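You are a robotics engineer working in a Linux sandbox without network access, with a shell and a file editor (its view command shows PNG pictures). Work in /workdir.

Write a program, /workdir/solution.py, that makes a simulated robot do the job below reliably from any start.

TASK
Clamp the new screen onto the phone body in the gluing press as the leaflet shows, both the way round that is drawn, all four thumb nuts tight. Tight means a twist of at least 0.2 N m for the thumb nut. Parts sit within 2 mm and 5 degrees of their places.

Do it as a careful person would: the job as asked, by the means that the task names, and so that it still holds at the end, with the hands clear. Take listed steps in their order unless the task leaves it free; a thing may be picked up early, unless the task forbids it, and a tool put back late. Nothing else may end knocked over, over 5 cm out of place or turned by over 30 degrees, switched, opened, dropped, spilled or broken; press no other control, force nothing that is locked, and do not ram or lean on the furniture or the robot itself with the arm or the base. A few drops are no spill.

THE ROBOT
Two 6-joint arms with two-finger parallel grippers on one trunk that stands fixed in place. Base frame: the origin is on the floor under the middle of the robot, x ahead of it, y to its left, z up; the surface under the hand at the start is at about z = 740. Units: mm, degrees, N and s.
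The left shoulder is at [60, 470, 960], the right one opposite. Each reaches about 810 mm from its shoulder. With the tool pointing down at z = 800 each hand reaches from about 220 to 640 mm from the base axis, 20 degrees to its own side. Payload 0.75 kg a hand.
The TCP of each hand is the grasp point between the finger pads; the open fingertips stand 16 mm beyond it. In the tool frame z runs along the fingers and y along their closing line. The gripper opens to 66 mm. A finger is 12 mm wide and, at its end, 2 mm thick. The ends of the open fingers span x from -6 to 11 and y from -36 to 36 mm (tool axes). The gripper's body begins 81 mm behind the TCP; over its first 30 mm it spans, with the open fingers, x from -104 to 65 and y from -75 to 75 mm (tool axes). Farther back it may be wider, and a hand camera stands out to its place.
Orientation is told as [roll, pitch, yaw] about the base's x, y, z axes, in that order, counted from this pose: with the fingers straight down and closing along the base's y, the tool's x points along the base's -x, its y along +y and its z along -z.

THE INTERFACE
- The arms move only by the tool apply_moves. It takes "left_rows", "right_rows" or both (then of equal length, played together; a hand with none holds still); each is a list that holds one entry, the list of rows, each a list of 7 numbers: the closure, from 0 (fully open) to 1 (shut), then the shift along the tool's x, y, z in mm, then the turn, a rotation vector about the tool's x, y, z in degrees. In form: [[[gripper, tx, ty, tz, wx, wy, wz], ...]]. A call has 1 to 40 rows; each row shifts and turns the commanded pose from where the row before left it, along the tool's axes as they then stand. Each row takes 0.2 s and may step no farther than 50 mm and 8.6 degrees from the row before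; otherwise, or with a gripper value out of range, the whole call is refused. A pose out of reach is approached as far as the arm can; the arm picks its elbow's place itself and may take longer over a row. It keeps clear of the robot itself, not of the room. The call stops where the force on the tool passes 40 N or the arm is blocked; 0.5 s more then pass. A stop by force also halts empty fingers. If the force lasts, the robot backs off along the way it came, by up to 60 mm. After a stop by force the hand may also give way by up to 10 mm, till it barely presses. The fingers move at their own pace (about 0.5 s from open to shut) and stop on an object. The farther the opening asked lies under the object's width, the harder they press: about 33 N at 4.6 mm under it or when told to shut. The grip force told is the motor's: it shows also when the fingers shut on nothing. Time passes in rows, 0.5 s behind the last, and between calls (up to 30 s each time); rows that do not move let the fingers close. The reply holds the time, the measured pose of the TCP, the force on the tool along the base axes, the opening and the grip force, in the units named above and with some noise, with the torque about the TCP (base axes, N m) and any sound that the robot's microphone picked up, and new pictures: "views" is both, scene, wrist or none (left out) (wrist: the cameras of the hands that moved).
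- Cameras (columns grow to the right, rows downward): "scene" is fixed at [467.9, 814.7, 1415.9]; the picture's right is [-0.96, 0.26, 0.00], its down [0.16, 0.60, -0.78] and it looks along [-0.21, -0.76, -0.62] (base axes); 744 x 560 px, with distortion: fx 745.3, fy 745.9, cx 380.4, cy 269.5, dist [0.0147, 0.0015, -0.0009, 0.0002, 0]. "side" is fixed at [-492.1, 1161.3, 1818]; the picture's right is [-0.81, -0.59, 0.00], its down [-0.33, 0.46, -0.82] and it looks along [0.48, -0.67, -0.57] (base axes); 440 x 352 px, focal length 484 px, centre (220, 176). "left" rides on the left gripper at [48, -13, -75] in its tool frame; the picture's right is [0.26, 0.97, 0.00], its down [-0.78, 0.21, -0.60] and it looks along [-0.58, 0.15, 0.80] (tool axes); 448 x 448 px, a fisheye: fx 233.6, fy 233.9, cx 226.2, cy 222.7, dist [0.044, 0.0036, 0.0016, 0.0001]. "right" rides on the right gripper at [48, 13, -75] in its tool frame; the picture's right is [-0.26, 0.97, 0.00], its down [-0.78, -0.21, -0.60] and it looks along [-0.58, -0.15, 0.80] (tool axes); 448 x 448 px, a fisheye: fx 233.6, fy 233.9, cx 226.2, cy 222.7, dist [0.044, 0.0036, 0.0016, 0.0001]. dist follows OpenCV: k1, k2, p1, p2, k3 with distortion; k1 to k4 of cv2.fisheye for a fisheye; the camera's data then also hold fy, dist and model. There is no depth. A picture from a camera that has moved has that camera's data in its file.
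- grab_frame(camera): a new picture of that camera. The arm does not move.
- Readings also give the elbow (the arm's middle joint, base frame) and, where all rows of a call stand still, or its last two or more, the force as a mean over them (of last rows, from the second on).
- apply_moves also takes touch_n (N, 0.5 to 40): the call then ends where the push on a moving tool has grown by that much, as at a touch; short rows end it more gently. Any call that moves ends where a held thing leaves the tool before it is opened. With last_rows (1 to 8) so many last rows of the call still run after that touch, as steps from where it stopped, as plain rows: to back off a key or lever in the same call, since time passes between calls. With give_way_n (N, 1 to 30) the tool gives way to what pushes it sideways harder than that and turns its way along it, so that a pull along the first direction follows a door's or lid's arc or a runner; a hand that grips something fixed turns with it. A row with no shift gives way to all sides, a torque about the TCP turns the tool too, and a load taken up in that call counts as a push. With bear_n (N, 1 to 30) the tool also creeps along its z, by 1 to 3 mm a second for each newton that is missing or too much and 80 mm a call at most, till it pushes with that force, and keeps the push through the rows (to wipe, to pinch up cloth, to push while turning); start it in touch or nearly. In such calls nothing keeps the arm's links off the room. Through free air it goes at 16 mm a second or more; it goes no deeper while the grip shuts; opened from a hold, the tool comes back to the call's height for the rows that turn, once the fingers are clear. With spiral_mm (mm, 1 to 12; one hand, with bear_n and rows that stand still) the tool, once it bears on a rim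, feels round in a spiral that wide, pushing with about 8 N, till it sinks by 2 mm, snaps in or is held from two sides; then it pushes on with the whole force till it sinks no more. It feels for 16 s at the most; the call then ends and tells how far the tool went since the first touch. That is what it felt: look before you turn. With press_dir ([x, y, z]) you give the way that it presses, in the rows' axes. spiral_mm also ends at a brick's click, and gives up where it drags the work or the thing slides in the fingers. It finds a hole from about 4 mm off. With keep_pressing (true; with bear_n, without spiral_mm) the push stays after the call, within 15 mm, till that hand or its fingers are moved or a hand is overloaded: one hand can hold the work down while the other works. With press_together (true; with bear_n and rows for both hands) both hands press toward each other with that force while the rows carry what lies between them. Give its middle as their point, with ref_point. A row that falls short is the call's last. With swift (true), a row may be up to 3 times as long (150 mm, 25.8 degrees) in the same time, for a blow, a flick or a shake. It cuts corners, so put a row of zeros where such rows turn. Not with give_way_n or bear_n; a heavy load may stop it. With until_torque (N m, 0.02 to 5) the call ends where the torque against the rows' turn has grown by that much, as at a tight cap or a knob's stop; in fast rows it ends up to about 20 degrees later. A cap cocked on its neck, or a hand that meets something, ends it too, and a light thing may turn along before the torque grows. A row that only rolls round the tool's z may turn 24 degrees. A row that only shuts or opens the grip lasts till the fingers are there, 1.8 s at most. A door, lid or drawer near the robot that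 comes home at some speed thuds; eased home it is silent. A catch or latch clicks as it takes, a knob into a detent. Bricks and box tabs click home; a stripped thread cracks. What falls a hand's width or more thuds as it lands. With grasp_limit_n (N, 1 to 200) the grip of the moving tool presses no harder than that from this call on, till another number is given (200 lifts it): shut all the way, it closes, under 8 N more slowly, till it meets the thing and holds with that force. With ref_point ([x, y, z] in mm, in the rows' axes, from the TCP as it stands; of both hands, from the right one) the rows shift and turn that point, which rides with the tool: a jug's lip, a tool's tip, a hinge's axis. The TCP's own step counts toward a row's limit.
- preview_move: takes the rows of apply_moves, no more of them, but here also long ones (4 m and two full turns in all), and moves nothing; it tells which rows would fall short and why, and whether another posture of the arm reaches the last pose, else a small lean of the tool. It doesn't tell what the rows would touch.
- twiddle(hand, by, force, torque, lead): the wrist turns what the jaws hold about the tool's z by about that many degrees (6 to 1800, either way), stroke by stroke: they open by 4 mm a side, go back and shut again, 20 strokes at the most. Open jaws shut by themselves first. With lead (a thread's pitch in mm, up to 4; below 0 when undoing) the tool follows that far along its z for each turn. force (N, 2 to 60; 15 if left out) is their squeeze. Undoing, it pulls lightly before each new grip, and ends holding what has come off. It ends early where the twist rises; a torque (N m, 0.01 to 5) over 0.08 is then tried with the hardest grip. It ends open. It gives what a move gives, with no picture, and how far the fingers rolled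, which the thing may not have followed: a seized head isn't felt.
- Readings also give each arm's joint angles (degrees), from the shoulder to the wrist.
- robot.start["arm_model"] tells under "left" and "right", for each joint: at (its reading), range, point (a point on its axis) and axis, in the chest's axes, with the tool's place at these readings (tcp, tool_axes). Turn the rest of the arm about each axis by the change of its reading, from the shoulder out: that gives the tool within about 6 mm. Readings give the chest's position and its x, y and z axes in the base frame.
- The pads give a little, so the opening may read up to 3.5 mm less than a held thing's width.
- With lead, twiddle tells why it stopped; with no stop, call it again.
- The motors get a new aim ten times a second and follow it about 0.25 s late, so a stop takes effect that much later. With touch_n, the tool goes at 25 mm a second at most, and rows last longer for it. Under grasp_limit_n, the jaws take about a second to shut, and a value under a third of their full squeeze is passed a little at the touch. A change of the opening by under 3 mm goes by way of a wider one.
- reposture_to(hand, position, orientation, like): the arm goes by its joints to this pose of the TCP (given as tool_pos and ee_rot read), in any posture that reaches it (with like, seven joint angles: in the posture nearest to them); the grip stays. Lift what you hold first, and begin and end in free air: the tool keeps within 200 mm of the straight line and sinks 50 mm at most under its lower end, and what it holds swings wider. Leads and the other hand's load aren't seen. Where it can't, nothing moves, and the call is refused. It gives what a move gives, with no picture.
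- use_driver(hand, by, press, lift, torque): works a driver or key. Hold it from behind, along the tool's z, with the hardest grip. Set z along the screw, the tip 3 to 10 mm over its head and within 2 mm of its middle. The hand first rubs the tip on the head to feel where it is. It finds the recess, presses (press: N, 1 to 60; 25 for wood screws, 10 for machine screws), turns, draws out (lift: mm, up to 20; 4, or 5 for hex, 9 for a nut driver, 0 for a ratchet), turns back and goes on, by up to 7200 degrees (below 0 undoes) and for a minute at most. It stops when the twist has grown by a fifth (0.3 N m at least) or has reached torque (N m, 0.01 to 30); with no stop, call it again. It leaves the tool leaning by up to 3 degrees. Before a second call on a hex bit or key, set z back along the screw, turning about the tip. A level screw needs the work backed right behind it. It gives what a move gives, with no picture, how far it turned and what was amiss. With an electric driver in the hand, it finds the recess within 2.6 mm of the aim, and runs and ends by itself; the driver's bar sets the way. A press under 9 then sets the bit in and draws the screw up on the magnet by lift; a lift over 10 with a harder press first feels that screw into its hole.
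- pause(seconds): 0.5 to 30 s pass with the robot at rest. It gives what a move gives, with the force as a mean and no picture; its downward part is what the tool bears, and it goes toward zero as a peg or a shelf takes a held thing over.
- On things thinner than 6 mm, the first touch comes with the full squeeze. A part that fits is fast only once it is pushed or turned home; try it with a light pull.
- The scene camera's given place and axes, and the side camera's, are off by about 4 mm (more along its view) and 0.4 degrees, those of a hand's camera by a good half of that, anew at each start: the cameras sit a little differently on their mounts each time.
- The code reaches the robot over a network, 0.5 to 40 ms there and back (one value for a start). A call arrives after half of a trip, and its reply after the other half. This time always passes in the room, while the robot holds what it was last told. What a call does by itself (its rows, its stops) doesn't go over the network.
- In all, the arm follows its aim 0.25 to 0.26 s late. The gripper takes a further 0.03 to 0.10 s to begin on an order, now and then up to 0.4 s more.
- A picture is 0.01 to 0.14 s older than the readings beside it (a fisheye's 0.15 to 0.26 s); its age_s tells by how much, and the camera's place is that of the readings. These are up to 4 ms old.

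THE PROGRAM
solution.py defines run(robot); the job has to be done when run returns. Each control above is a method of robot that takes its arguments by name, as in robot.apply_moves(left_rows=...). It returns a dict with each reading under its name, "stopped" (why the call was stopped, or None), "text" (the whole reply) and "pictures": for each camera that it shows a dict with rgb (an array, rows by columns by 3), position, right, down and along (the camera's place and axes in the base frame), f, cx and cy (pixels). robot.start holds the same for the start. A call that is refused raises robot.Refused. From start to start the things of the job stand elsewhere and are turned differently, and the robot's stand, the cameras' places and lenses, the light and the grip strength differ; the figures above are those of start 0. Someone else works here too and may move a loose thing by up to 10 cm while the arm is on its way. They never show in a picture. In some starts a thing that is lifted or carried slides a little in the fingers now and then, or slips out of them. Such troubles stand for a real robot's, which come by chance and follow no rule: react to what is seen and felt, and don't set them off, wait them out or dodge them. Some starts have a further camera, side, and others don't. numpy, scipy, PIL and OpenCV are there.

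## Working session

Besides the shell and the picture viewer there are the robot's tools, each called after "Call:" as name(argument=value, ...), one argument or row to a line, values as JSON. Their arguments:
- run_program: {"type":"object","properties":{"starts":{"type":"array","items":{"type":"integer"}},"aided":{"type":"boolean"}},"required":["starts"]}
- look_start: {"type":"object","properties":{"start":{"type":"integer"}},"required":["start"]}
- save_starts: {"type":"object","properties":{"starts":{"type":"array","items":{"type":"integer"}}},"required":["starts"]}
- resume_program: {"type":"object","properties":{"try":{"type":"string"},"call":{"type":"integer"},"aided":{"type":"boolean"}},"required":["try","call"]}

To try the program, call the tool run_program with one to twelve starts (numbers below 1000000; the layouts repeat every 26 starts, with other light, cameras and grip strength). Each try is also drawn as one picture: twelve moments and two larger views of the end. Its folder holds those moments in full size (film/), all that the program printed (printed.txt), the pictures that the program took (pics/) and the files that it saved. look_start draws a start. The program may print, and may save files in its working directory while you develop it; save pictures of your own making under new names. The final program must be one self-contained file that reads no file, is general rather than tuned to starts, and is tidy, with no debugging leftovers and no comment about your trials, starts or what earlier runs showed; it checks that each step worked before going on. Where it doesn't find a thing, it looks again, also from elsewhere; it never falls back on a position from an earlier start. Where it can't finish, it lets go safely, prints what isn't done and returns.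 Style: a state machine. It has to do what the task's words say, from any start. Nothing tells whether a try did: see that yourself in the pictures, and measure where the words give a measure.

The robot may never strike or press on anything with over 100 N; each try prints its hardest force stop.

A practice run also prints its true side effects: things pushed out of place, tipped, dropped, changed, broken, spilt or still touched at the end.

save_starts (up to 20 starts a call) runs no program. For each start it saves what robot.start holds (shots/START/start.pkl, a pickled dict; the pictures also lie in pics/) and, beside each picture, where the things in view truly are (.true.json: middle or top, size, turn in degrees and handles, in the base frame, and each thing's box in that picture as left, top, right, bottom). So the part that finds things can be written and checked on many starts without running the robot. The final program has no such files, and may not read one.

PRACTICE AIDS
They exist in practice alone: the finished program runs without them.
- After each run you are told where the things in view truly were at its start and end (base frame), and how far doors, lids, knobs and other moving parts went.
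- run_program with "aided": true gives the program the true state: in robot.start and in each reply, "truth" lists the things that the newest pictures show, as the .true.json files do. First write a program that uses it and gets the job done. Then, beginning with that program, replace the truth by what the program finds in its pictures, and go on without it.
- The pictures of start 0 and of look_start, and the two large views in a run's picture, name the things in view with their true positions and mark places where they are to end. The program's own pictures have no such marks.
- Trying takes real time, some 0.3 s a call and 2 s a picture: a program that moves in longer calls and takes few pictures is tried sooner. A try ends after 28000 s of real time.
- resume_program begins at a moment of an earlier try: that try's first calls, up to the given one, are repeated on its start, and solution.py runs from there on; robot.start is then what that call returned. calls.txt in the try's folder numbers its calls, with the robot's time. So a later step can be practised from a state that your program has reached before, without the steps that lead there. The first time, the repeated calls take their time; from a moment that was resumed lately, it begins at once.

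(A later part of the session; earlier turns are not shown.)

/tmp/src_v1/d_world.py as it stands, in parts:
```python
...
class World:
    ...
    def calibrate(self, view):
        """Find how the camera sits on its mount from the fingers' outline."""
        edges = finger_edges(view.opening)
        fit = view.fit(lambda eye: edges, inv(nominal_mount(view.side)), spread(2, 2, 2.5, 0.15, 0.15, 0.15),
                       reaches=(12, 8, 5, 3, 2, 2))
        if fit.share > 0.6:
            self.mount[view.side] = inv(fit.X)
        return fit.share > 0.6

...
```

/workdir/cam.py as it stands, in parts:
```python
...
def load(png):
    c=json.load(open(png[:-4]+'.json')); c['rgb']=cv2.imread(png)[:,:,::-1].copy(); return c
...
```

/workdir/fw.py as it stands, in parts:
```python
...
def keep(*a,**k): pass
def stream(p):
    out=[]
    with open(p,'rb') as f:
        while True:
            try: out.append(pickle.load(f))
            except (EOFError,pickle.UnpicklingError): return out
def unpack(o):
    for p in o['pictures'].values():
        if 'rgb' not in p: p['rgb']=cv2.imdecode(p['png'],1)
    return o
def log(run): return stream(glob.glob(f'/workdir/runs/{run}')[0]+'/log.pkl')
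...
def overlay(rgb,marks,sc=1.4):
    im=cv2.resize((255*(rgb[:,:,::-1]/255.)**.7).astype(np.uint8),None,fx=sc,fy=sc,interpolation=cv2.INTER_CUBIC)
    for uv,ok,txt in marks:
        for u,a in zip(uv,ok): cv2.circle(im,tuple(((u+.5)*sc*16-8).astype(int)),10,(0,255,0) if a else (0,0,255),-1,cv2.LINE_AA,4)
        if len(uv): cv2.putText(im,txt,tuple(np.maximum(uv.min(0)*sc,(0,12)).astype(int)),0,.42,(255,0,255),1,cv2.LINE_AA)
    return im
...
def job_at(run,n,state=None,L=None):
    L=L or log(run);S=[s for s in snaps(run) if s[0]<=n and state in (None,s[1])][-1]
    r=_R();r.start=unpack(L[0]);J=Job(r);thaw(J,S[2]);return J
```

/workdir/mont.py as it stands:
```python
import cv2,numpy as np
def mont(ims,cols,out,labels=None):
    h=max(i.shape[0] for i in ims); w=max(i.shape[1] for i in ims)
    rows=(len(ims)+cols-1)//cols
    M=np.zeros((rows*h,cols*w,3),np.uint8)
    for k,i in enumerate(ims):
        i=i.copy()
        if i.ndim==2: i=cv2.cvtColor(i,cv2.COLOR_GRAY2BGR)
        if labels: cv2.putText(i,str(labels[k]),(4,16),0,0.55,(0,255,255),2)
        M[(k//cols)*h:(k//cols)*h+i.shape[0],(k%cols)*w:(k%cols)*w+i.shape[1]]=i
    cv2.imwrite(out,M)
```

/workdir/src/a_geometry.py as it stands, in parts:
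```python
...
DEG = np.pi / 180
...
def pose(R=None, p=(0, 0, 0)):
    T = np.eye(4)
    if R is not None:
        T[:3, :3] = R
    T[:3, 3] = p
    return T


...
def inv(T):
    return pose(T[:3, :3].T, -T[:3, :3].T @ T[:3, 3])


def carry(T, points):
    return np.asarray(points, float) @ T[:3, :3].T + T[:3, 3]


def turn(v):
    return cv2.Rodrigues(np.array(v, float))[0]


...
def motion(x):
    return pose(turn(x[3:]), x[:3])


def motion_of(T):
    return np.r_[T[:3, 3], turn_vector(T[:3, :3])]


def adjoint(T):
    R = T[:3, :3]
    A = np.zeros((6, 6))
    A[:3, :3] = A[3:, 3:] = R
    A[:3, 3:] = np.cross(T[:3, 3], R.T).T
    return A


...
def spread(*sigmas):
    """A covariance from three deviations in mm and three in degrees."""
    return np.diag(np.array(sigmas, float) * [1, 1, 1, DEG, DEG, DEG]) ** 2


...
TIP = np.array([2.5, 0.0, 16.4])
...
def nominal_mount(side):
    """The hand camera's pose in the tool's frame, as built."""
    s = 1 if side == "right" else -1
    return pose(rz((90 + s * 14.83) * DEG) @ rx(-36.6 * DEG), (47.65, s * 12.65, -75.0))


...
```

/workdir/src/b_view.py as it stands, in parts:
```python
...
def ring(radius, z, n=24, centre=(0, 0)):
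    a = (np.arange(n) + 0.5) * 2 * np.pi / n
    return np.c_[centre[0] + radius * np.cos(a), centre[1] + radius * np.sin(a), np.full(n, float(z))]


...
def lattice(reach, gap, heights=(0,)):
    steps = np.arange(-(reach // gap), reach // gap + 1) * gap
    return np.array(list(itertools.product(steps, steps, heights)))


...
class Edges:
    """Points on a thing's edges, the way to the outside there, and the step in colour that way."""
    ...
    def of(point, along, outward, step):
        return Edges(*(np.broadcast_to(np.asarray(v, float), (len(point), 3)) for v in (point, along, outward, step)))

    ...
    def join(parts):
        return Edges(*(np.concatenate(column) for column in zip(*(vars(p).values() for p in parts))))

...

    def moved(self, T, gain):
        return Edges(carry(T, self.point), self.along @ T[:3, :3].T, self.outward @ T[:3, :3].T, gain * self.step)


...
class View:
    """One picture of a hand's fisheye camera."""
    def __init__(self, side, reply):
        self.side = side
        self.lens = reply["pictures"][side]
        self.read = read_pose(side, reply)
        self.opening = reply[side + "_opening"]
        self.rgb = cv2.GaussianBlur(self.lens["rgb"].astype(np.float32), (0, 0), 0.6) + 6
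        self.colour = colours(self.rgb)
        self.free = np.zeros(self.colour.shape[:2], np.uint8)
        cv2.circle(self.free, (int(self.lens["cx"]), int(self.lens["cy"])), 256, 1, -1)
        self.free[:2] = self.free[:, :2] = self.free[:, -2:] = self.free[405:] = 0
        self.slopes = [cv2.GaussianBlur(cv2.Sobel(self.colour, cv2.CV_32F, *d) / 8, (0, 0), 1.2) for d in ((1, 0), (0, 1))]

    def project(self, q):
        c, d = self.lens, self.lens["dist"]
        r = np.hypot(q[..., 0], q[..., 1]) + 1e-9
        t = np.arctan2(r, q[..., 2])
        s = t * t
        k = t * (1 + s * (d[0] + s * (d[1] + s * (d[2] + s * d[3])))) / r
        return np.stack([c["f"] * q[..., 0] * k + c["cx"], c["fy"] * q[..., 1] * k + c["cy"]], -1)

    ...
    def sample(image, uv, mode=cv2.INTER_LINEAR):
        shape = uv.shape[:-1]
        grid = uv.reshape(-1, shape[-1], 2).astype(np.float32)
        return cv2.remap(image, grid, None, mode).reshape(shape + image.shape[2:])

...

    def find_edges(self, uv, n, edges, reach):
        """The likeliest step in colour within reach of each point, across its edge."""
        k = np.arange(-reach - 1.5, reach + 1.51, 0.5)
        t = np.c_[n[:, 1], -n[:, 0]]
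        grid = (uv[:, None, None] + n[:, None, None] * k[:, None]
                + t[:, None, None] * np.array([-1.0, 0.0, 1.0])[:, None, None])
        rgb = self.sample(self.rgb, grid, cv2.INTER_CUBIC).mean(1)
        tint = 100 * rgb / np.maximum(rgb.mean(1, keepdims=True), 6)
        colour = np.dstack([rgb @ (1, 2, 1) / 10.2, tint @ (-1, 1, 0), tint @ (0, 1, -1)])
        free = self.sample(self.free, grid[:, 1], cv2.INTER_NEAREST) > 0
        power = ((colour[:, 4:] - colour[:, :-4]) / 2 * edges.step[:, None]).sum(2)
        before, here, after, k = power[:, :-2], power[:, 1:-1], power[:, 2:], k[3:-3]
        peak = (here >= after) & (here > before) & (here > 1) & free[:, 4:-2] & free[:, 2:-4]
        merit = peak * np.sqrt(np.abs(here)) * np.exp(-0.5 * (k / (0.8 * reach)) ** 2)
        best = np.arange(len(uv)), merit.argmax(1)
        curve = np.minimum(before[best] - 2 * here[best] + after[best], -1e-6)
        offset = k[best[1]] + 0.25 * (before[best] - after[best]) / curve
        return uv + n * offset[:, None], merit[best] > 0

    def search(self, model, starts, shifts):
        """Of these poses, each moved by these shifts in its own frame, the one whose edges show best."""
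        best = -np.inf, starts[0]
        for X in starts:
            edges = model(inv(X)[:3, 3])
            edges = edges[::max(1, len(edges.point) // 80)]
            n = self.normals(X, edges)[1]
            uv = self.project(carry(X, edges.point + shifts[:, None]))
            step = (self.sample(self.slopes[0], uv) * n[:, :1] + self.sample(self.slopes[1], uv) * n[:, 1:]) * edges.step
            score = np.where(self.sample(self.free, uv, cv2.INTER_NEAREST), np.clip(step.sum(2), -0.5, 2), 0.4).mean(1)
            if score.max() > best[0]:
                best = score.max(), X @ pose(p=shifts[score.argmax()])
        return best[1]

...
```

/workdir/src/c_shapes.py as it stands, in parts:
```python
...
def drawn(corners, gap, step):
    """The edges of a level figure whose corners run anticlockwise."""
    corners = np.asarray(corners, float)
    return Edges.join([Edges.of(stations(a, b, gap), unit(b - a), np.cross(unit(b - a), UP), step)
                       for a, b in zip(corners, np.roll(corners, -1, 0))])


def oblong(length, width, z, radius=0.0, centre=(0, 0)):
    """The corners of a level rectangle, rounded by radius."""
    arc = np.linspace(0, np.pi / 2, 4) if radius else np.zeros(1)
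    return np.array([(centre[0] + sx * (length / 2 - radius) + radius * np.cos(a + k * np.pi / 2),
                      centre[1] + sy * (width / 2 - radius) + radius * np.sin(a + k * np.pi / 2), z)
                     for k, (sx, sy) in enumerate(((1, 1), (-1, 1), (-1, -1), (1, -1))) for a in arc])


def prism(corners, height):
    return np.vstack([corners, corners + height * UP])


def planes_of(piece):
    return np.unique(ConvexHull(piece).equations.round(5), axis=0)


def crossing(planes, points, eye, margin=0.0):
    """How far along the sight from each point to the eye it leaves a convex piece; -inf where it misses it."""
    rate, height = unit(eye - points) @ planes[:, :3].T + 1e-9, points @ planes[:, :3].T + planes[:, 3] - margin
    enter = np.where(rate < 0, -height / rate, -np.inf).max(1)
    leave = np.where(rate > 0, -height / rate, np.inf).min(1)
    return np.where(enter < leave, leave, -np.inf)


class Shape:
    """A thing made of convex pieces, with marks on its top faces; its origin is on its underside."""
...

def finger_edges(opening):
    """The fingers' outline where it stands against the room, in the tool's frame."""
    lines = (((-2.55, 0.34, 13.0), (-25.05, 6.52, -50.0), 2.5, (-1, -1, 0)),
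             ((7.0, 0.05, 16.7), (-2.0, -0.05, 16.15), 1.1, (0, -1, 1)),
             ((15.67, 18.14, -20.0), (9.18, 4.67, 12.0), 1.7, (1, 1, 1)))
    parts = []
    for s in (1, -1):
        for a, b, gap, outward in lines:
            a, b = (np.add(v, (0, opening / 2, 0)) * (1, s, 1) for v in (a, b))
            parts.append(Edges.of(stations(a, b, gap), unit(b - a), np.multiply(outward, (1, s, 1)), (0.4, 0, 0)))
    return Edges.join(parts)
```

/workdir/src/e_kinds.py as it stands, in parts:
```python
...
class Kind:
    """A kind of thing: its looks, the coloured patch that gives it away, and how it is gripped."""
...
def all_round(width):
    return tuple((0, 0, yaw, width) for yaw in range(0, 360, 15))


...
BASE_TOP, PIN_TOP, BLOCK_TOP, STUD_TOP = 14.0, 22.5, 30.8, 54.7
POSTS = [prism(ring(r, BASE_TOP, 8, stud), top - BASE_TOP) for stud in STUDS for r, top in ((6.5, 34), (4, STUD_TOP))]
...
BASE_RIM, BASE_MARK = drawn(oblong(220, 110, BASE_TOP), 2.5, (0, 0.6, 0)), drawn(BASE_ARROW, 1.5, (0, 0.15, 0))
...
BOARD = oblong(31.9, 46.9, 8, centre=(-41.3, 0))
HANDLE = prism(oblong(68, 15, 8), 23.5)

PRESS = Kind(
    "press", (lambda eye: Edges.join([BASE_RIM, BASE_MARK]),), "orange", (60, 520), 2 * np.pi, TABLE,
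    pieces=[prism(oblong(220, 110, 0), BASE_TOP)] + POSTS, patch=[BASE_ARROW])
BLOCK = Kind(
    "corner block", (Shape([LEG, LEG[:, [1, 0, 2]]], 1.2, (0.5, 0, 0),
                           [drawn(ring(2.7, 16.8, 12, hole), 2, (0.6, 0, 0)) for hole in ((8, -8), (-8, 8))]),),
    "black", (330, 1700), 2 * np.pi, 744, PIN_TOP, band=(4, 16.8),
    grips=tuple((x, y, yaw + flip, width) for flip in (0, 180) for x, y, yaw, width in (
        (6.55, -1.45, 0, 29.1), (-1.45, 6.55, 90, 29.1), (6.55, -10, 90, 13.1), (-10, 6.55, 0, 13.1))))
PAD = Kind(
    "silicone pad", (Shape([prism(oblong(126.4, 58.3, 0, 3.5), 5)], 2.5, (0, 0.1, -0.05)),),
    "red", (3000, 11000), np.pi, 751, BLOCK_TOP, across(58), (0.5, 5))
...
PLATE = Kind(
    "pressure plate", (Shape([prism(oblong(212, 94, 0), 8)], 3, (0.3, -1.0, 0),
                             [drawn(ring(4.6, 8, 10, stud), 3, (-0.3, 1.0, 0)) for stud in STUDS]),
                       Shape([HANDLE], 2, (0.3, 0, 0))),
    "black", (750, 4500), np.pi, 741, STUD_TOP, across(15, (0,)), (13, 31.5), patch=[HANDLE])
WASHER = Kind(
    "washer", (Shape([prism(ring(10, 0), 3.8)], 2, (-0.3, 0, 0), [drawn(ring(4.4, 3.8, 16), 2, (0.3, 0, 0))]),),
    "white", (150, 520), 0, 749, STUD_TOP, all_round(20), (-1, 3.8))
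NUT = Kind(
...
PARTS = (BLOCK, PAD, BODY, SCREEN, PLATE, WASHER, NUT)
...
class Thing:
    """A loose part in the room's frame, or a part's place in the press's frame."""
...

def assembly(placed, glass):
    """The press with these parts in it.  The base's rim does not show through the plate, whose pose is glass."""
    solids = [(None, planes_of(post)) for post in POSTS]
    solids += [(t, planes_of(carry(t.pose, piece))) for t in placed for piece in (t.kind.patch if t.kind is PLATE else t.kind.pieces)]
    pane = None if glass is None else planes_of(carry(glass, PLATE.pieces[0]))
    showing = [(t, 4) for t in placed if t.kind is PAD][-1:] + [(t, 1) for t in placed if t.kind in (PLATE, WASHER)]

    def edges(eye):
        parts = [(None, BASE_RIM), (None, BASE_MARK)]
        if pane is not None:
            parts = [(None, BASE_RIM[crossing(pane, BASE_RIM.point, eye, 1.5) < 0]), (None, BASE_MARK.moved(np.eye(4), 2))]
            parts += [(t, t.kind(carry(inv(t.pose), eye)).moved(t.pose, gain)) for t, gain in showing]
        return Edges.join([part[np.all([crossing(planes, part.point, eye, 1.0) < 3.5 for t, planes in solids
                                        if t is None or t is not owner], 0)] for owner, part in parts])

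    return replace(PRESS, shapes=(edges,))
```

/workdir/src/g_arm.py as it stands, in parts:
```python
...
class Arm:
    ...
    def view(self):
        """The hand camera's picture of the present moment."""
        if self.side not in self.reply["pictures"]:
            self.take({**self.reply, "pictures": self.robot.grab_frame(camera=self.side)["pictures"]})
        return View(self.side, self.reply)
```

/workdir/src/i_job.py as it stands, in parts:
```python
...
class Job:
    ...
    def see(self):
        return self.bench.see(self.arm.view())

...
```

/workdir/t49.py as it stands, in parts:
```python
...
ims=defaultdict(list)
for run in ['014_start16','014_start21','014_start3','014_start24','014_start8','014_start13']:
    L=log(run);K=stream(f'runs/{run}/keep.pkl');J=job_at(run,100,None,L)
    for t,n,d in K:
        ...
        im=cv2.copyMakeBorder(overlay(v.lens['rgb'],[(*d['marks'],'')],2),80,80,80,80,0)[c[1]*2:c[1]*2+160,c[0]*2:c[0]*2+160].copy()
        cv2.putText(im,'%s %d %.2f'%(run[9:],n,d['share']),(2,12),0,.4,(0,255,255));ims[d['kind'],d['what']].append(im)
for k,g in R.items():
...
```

```bash
cd /workdir && cp -r src /tmp/src_v2 && python - <<'E'
import re
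def sub(f,a,b,n=1):
    s=open(f).read();assert s.count(a)>=1,(f,a);open(f,'w').write(s.replace(a,b) if n==0 else s.replace(a,b,n))
f='src/b_view.py'
sub(f,'''        self.opening = reply[side + "_opening"]
''','''        self.opening = reply[side + "_opening"]
        self.either_way = False
''')
sub(f,'''    def find_edges(self, uv, n, edges, reach):''','''    def power(self, slope, step):
        """How well a slope in colour agrees with the step that is looked for."""
        return np.linalg.norm(slope * step, axis=-1) if self.either_way else (slope * step).sum(-1)

    def find_edges(self, uv, n, edges, reach):''')
sub(f,'''power = ((colour[:, 4:] - colour[:, :-4]) / 2 * edges.step[:, None]).sum(2)''','''power = self.power((colour[:, 4:] - colour[:, :-4]) / 2, edges.step[:, None])''')
sub(f,'''            step = (self.sample(self.slopes[0], uv) * n[:, :1] + self.sample(self.slopes[1], uv) * n[:, 1:]) * edges.step
            score = np.where(self.sample(self.free, uv, cv2.INTER_NEAREST), np.clip(step.sum(2), -0.5, 2), 0.4).mean(1)''',
'''            power = self.power(self.sample(self.slopes[0], uv) * n[:, :1] + self.sample(self.slopes[1], uv) * n[:, 1:], edges.step)
            score = np.where(self.sample(self.free, uv, cv2.INTER_NEAREST), np.clip(power, -0.5, 2), 0.4).mean(1)''')
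sub(f,'''    def moved(self, T, gain):
        return Edges(carry(T, self.point), self.along @ T[:3, :3].T, self.outward @ T[:3, :3].T, gain * self.step)''',
'''    def moved(self, T, step):
        return Edges.of(carry(T, self.point), self.along @ T[:3, :3].T, self.outward @ T[:3, :3].T, step)''')
f='src/e_kinds.py'
sub(f,'''WASHER = Kind(
    "washer", (Shape([prism(ring(10, 0), 3.8)], 2, (-0.3, 0, 0), [drawn(ring(4.4, 3.8, 16), 2, (0.3, 0, 0))]),),
    "white", (150, 520), 0, 749, STUD_TOP, all_round(20), (-1, 3.8))''','''WASHER = Kind(
    "washer", (lambda eye: Edges.join([WASHER_RIM, WASHER_HOLE]),),
    "white", (150, 520), 0, 749, STUD_TOP, all_round(20), (-1, 3.8), pieces=[prism(ring(10, 0), 3.8)])''')
sub(f,'''HANDLE = prism(oblong(68, 15, 8), 23.5)
''','''HANDLE = prism(oblong(68, 15, 8), 23.5)
WASHER_RIM, WASHER_HOLE = drawn(ring(10, 3.8, 32), 2, (-0.25, 0.3, -0.1)), drawn(ring(4.4, 3.8, 16), 2, (0.25, -0.3, 0.1))
''')
s=open(f).read()
s=s[:s.index('def assembly')]+'''# What shows of the parts once the plate is on: edges as seen from an eye, and their step in colour.
PAD_TOP = drawn(oblong(126.4, 58.3, 5, 3.5), 2.5, 0)
UNDER_GLASS = {
    BLOCK: [(Shape(BLOCK.pieces, 3, 0), (0.9, 0, 0))],
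    PAD: [(lambda eye: PAD_TOP, (0, 0.45, 0))],
    PLATE: [(Shape(PLATE.pieces[:1], 3, 0), (0, -0.8, 0)), (PLATE.shapes[1], (0.3, 0, 0))],
    WASHER: [(lambda eye: WASHER_RIM[::2], (0, 0.55, 0))],
}


def assembly(placed, glass):
    """The press with these parts in it, and with the plate over it at the pose glass, or None."""
    solids = [(None, planes_of(post)) for post in POSTS]
    solids += [(t, planes_of(carry(t.pose, piece))) for t in placed for piece in (t.kind.patch if t.kind is PLATE else t.kind.pieces)]
    pane = None if glass is None else planes_of(carry(glass, PLATE.pieces[0]))

    def edges(eye):
        parts = [(None, BASE_RIM), (None, BASE_MARK)]
        if pane is not None:
            bare, dimmed = (crossing(pane, BASE_RIM.point, eye, margin) for margin in (1.5, -1.5))
            parts = [(None, BASE_RIM[bare < 0]), (None, BASE_RIM[dimmed > 0].moved(np.eye(4), (0, 1.2, 0))),
                     (None, BASE_MARK.moved(np.eye(4), (0, 0.35, 0)))]
            parts += [(t, shape(carry(inv(t.pose), eye)).moved(t.pose, step))
                      for t in placed for shape, step in UNDER_GLASS.get(t.kind, ())]
        return Edges.join([part[np.all([crossing(planes, part.point, eye, 1.0) < 3.5 for t, planes in solids
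                                        if t is None or t is not owner], 0)] for owner, part in parts])

    return replace(PRESS, shapes=(edges,))
'''
open(f,'w').write(s)
E
cat > t51.py <<'E'
exec(open('fw.py').read())
D=pickle.load(open('glass.pkl','rb'))
KN={k.name:k for k in PARTS}
ims=[];rows=[]
for d in D:
    if d['run'][9:] not in('16','21','3') or not (d['hold'] or d['n'] in (246,273,294,339,386)): continue
    v=View(d['side'],unpack(d['reply']));v.free=d['free']
    placed=[Thing(KN[n],T) for n,T in d['placed']]
    t0=time.time()
    A=assembly(placed,[t.pose for t in placed if t.kind is PLATE][0])
    X0,S=d['X0'],d['S']+spread(.5,.5,.5,.2,.2,.2)
    X=v.search(A,[X0],lattice(4,1.5,(-1.3,0,1.3)))
    fit=v.fit(A,X0,S,X,(4,3,2,2))
    T=inv(X0)@fit.X
    print(d['run'],d['n'],d['side'],'%.2f -> %.2f'%(d['share'],fit.share),fit.count,motion_of(T)/[1,1,1,DEG,DEG,DEG],'%.1fs'%(time.time()-t0))
    if d['run'][9:]=='16' and d['n'] in (283,372,398,258): ims.append(overlay(v.lens['rgb'],[(*fit.debug[:2],'')],2)[:480,130:760])
cv2.imwrite('v/s.png',np.vstack([np.hstack(ims[:2]),np.hstack(ims[2:4])]))
E
python t51.py
```

```text
014_start16 257 right 0.66 -> 0.67 150 [ 0.15 -0.43 -0.35 -0.1  -0.13  0.19] 0.2s
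014_start16 258 right 0.67 -> 0.65 140 [ 0.11  0.1  -0.07 -0.12 -0.09  0.07] 0.2s
014_start16 273 right 0.64 -> 0.65 194 [-0.31  0.09  0.85  0.05 -0.18  0.07] 0.2s
014_start16 282 right 0.64 -> 0.64 321 [ 0.06  0.49 -0.13  0.48 -0.31  0.01] 0.2s
014_start16 283 right 0.55 -> 0.56 232 [-0.08 -0.24  0.22  0.43 -0.24  0.09] 0.2s
014_start16 294 right 0.53 -> 0.58 256 [ 0.39  0.13 -0.07  0.39 -0.43  0.13] 0.2s
014_start16 324 left 0.85 -> 0.80 439 [-0.1  -0.72 -0.02 -0.6  -0.12  0.1 ] 0.2s
014_start16 325 left 0.80 -> 0.78 405 [ 0.02 -0.28 -0.76  0.05 -0.19  0.05] 0.2s
014_start16 339 left 0.83 -> 0.75 399 [-0.22 -0.47 -1.08 -0.48 -0.07 -0.06] 0.2s
014_start16 371 left 0.67 -> 0.66 169 [-0.44 -0.68  0.17 -0.11  0.06  0.1 ] 0.2s
014_start16 372 left 0.56 -> 0.56 135 [ 0.17  0.07 -0.29 -0.06 -0.01  0.1 ] 0.2s
014_start16 386 left 0.70 -> 0.59 233 [ 0.21 -0.54  0.46 -0.03 -0.08 -0.03] 0.2s
014_start16 398 right 0.44 -> 0.52 276 [-0.95 -0.54  0.79 -0.1   0.22  0.18] 0.3s
014_start16 401 right 0.40 -> 0.51 300 [-0.77 -0.79  0.32 -0.21  0.29  0.11] 0.3s
014_start16 404 right 0.40 -> 0.52 278 [ 0.42 -0.59 -2.13  0.36 -0.07  0.07] 0.3s
014_start16 407 right 0.42 -> 0.49 254 [-0.49 -0.05  0.82  0.08  0.42  0.  ] 0.3s
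014_start16 410 right 0.39 -> 0.47 264 [-0.94  0.    0.45 -0.08  0.47 -0.05] 0.3s
014_start16 413 right 0.46 -> 0.54 318 [-0.1  -0.53  0.24 -0.2   0.29  0.03] 0.3s
014_start21 285 left 0.76 -> 0.82 209 [ 0.03 -0.28 -0.29 -0.24  0.01 -0.01] 0.2s
014_start21 286 left 0.72 -> 0.65 149 [ 0.25  0.08 -0.18 -0.2   0.01  0.06] 0.2s
014_start21 314 right 0.69 -> 0.68 185 [-2.3   0.04 -0.59  0.41  0.05  0.17] 0.2s
014_start21 315 right 0.63 -> 0.62 161 [-0.81  0.39 -0.46  0.12 -0.05  0.03] 0.2s
014_start3 386 left 0.67 -> 0.73 521 [ 0.75  0.35  0.81  0.33 -0.08  0.12] 0.2s
```

View /workdir/v/s.png

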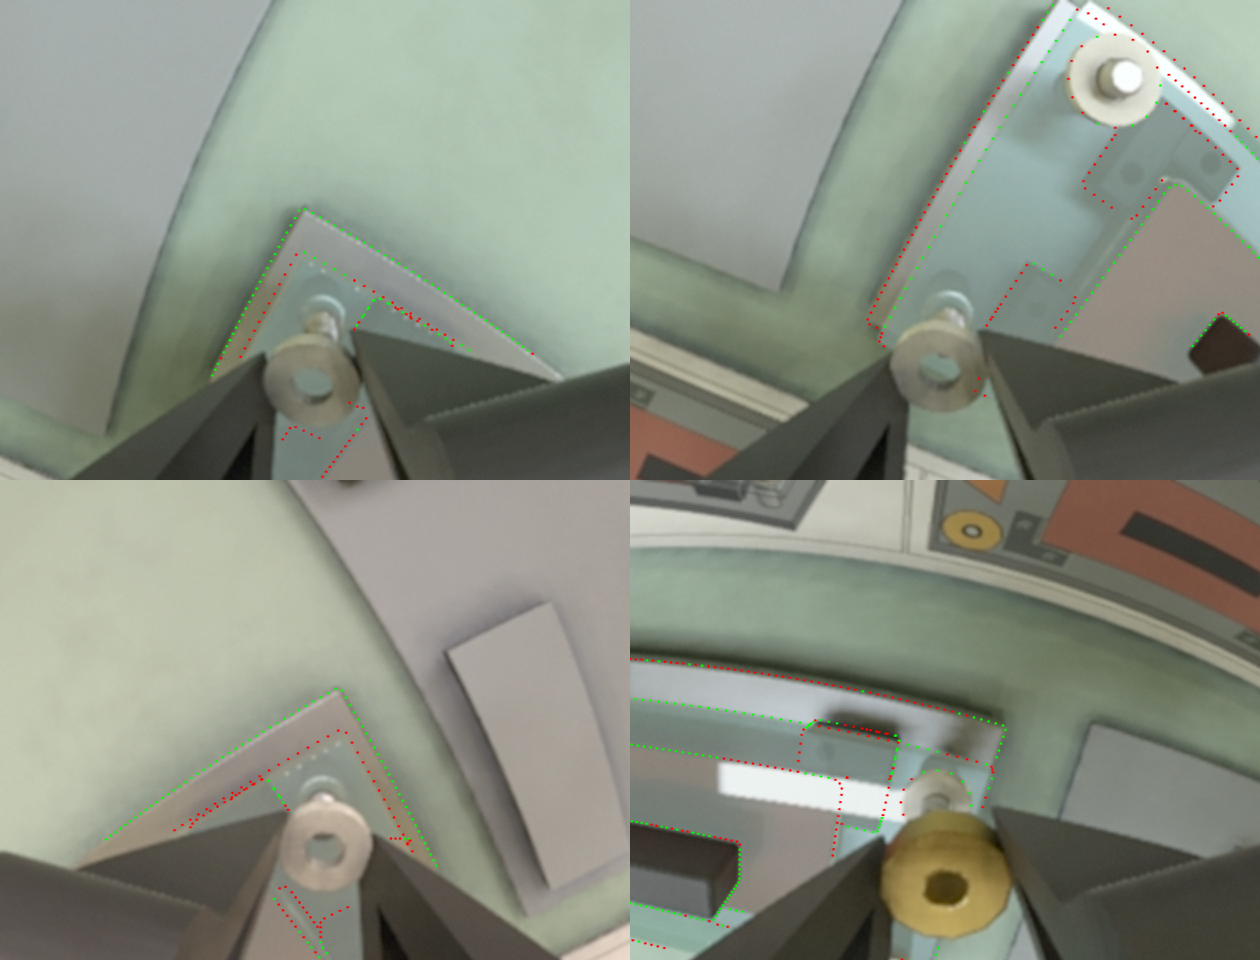

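```bash
cd /workdir && python - <<'E'
def sub(f,a,b):
    s=open(f).read();assert a in s,(f,a);open(f,'w').write(s.replace(a,b))
f='src/e_kinds.py'
s=open(f).read()
a=s.index('PAD_TOP =');b=s.index('def assembly')
s=s[:a]+'''UNDER_GLASS = {
    BLOCK: [(Shape(BLOCK.pieces, 5, 0), (0.9, 0, 0))],
    PAD: [(flat(drawn(oblong(126.4, 58.3, 5), 5, 0)), (0, 0.45, 0))],
    PLATE: [(flat(drawn(oblong(212, 94, 8), 5, 0)), (0, -0.8, 0)), (Shape([HANDLE], 4, 0), (0.3, 0, 0))],
    WASHER: [(flat(WASHER_RIM[::2]), (0, 0.55, 0))],
}


'''+s[b:]
s=s.replace('(lambda eye: Edges.join([WASHER_RIM, WASHER_HOLE]),)','(flat(WASHER_RIM, WASHER_HOLE),)').replace('(lambda eye: Edges.join([BASE_RIM, BASE_MARK]),)','(flat(BASE_RIM, BASE_MARK),)')
open(f,'w').write(s)
sub('src/c_shapes.py','''def oblong(''','''def flat(*figures):
    """A shape whose edges are the same from everywhere."""
    edges = Edges.join(figures)
    return lambda eye: edges


def oblong(''')
sub('src/d_world.py','''        edges = finger_edges(view.opening)
        fit = view.fit(lambda eye: edges, inv(nominal_mount(view.side)), spread(2, 2, 2.5, 0.15, 0.15, 0.15),
''','''        fit = view.fit(finger_outline(view.opening), inv(nominal_mount(view.side)), spread(2, 2, 2.5, 0.15, 0.15, 0.15),
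''')
sub('src/c_shapes.py','def finger_edges','def finger_outline')
sub('src/c_shapes.py','    return Edges.join(parts)','    return flat(*parts)')
sub('t51.py',"placed=[Thing(KN[n],T) for n,T in d['placed']]","placed=[Thing(KN[n],T if n!='pressure plate' else pose(p=(0,0,35))) for n,T in d['placed']]")
E
python t51.py
```

```text
014_start16 257 right 0.66 -> 0.70 113 [ 0.21 -0.28 -0.71  0.03 -0.1   0.13] 0.1s
014_start16 258 right 0.67 -> 0.66 103 [ 0.18  0.23 -0.41  0.04 -0.04  0.02] 0.2s
014_start16 273 right 0.64 -> 0.60 122 [-0.21 -0.11  0.2   0.24 -0.27  0.28] 0.2s
014_start16 282 right 0.64 -> 0.68 184 [ 0.54 -0.43  0.62 -0.2  -0.51 -0.04] 0.2s
014_start16 283 right 0.55 -> 0.60 173 [ 0.65 -0.23  0.97  0.22 -0.49 -0.13] 0.2s
014_start16 294 right 0.53 -> 0.66 156 [ 0.75 -0.69  1.05 -0.28 -0.33 -0.02] 0.1s
014_start16 324 left 0.85 -> 0.73 261 [-0.21 -0.99  0.54  0.11 -0.05  0.05] 0.1s
014_start16 325 left 0.80 -> 0.73 258 [-0.1  -0.35 -0.35  0.82 -0.11  0.08] 0.2s
014_start16 339 left 0.83 -> 0.69 238 [-0.34 -0.72 -0.17  0.13  0.09 -0.04] 0.2s
014_start16 371 left 0.67 -> 0.81 155 [-0.44 -0.65 -0.23 -0.01  0.1   0.11] 0.2s
014_start16 372 left 0.56 -> 0.71 123 [ 0.16  0.08 -0.36  0.04  0.02  0.12] 0.2s
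014_start16 386 left 0.70 -> 0.69 196 [ 0.21 -0.48 -0.33  0.24 -0.   -0.13] 0.2s
014_start16 398 right 0.44 -> 0.46 157 [-0.81 -0.57  0.75  0.28  0.33  0.13] 0.2s
014_start16 401 right 0.40 -> 0.53 220 [-0.81 -0.65  0.06  0.36  0.37  0.07] 0.2s
014_start16 404 right 0.40 -> 0.50 175 [ 0.57 -0.96 -1.91  0.2  -0.03  0.18] 0.2s
014_start16 407 right 0.42 -> 0.44 148 [-0.38 -0.32  0.81  0.24  0.34  0.05] 0.2s
014_start16 410 right 0.39 -> 0.45 168 [-0.95 -0.08  0.62  0.26  0.38  0.06] 0.2s
014_start16 413 right 0.46 -> 0.51 200 [-0.09 -0.54  0.23  0.2   0.29  0.05] 0.2s
014_start21 285 left 0.76 -> 0.78 149 [ 0.05 -0.25 -0.01  0.03 -0.01  0.01] 0.1s
014_start21 286 left 0.72 -> 0.71 117 [ 0.32  0.15 -0.5  -0.08  0.04  0.08] 0.1s
014_start21 314 right 0.69 -> 0.62 125 [-0.76  0.23 -1.01  0.5  -0.14  0.04] 0.1s
014_start21 315 right 0.63 -> 0.59 109 [ 0.38  0.19 -0.62  0.25 -0.09  0.16] 0.2s
014_start3 386 left 0.67 -> 0.79 377 [ 0.74  0.17  1.    0.39 -0.12  0.03] 0.2s
```

View /workdir/v/s.png

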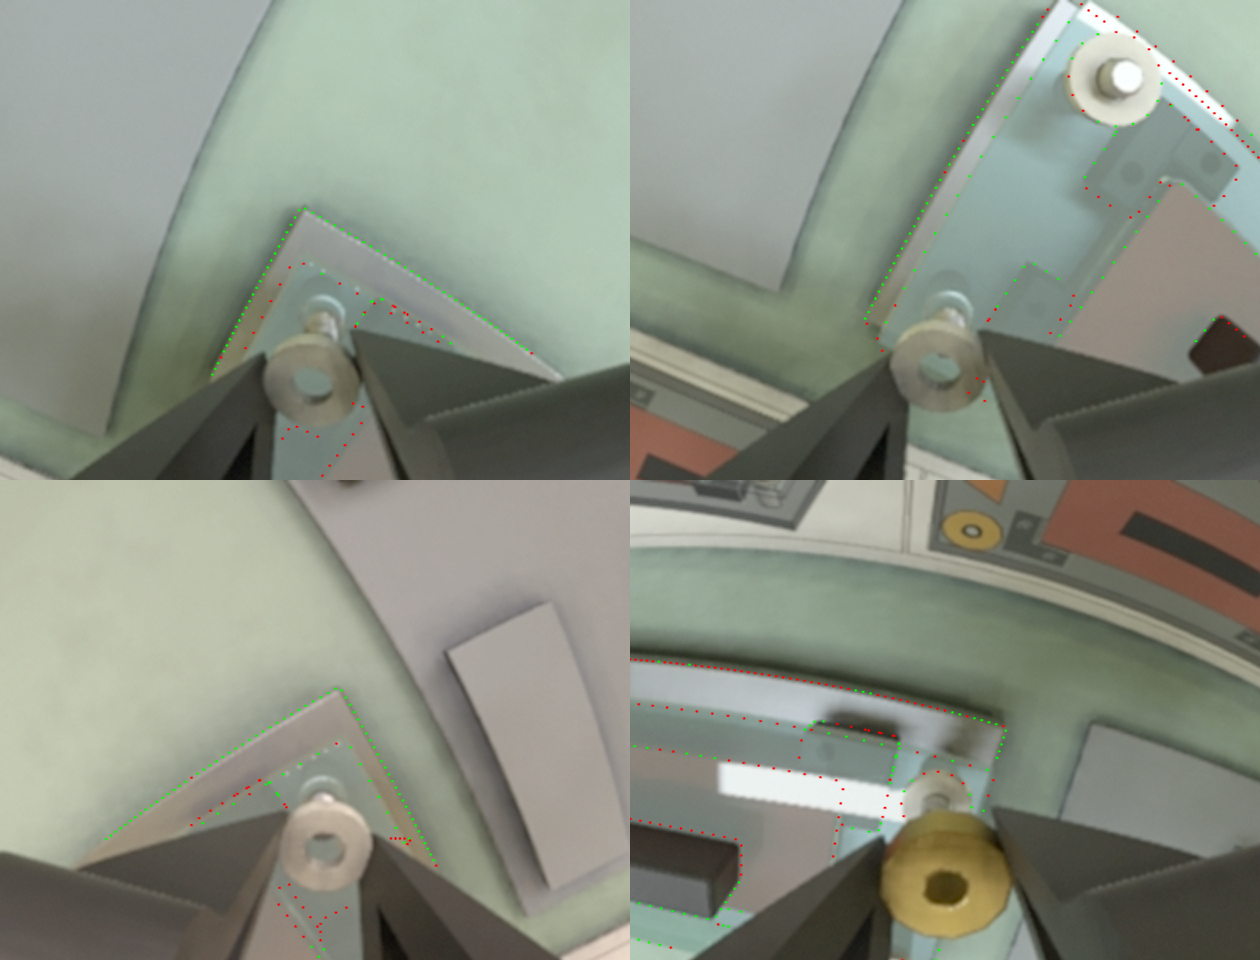

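```bash
cd /workdir && cat > t52.py <<'E'
exec(open('fw.py').read())
import os
if not os.path.exists('holdw.pkl'):
  D=[]
  for run in ['014_start16','014_start21','014_start24','014_start8','014_start13']:
    L=log(run);K=stream(f'runs/{run}/keep.pkl');J=job_at(run,100,None,L)
    for t,n,d in K:
        if t=='trace' and d['kind']=='washer' and d['what']=='hold':
            v=J.bench.see(View(d['side'],unpack(L[n])));o={k:x for k,x in L[n].items() if k!='truth'}
            D.append((run,n,d['side'],o,v.free,d['X']@inv(motion(d['extra'])),J.world.mount[d['side']]))
  pickle.dump(D,open('holdw.pkl','wb'))
D=pickle.load(open('holdw.pkl','rb'));ims=[]
kind=WASHER
for run,n,side,o,free,X0,mount in D:
    view=View(side,o);view.free=free;view.either_way=True
    hold=mount@X0
    A=adjoint(inv(hold)@pose(p=TIP))
    doubt=A@spread(2,0.5,1.5,0.5,8,0.7)@A.T
    axis=hold[1,:3]
    starts=[X0@pose(turn(a*DEG*axis)) for a in (0,-8,8,-16,16,-25,25)]
    fit=view.fit(kind,X0,doubt,view.search(kind,starts,lattice(3,1,(-2,0,2))),(3,2,2,2))
    m=motion_of(inv(X0)@fit.X);R=hold[:3,:3]
    c=np.clip(view.project(carry(fit.X,(0,0,3))).astype(int),0,440)
    im=cv2.copyMakeBorder(overlay(view.lens['rgb'],[(*fit.debug[:2],'')],2),80,80,80,80,0)[c[1]*2:c[1]*2+160,c[0]*2:c[0]*2+160].copy()
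    cv2.putText(im,'%s %d %.2f'%(run[9:],n,fit.share),(2,12),0,.4,(0,255,255))
    cv2.putText(im,'%.1f %.1f %.1f %.0f'%(*(R@m[:3]),m[3:]@axis/DEG),(2,155),0,.4,(0,255,255));ims.append(im)
a=ims[:56]
while len(a)%8: a.append(a[0]*0)
cv2.imwrite('v/s.png',np.vstack([np.hstack(a[i:i+8]) for i in range(0,len(a),8)]))
E
python t52.py
```

```text
(no output)
```

View /workdir/v/s.png

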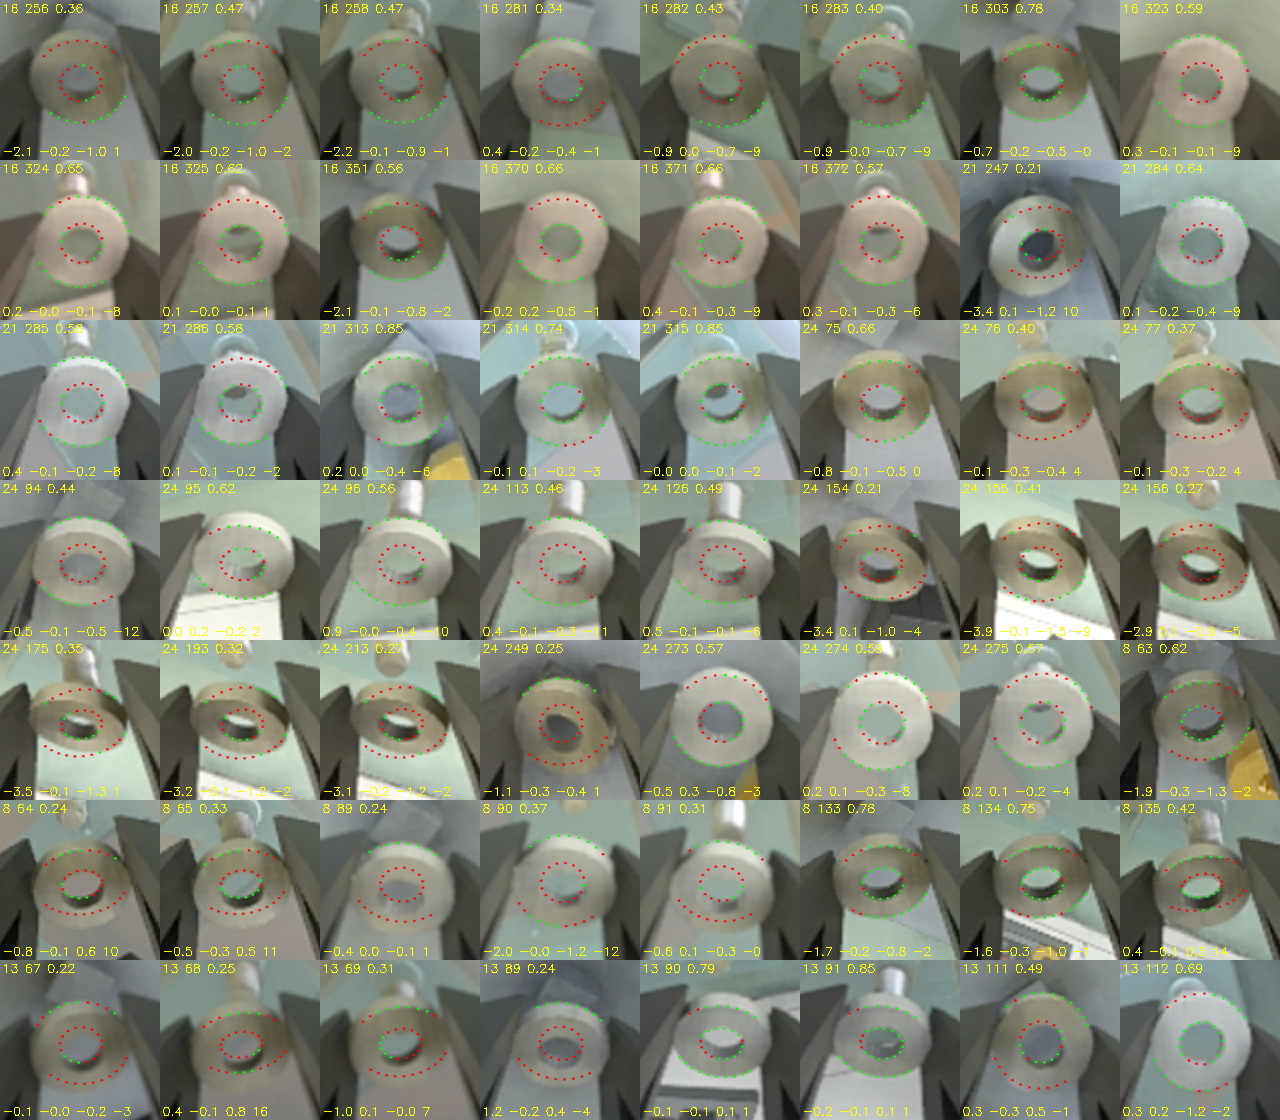

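```bash
cd /workdir && python - <<'E'
s=open('t52.py').read()
s=s.replace("kind=WASHER\n",'''def washer_in_shade(eye):
    rim, hole = (e.moved(pose(p=(0, 0, -3.8)), e.step) for e in (WASHER_RIM, WASHER_HOLE))
    through = hole.point + (eye - hole.point) * 3.8 / eye[2]
    return Edges.join([WASHER_RIM, WASHER_HOLE, rim[((eye - rim.point) * rim.outward).sum(1) > 15],
                       hole[np.hypot(*through[:, :2].T) < 3.9]])
kind=washer_in_shade
''')
s=s.replace("doubt=A@spread(2,0.5,1.5,0.5,8,0.7)@A.T","A=adjoint(pose(hold[:3,:3].T,(0,0,2)));doubt=A@spread(2,0.5,1.5,5,8,0.1)@A.T")
s=s.replace("starts=[X0@pose(turn(a*DEG*axis)) for a in (0,-8,8,-16,16,-25,25)]","starts=[X0@pose(turn(a*DEG*axis+b*DEG*hold[0,:3])) for a in (0,-8,8,-16,16) for b in (0,-12,12)]")
s=s.replace("'%.1f %.1f %.1f %.0f'%(*(R@m[:3]),m[3:]@axis/DEG)","'%.1f %.1f %.1f %.0f %.0f'%(*(R@m[:3]),m[3:]@hold[0,:3]/DEG,m[3:]@axis/DEG)")
open('t52.py','w').write(s)
E
python t52.py
```

```text
(no output)
```

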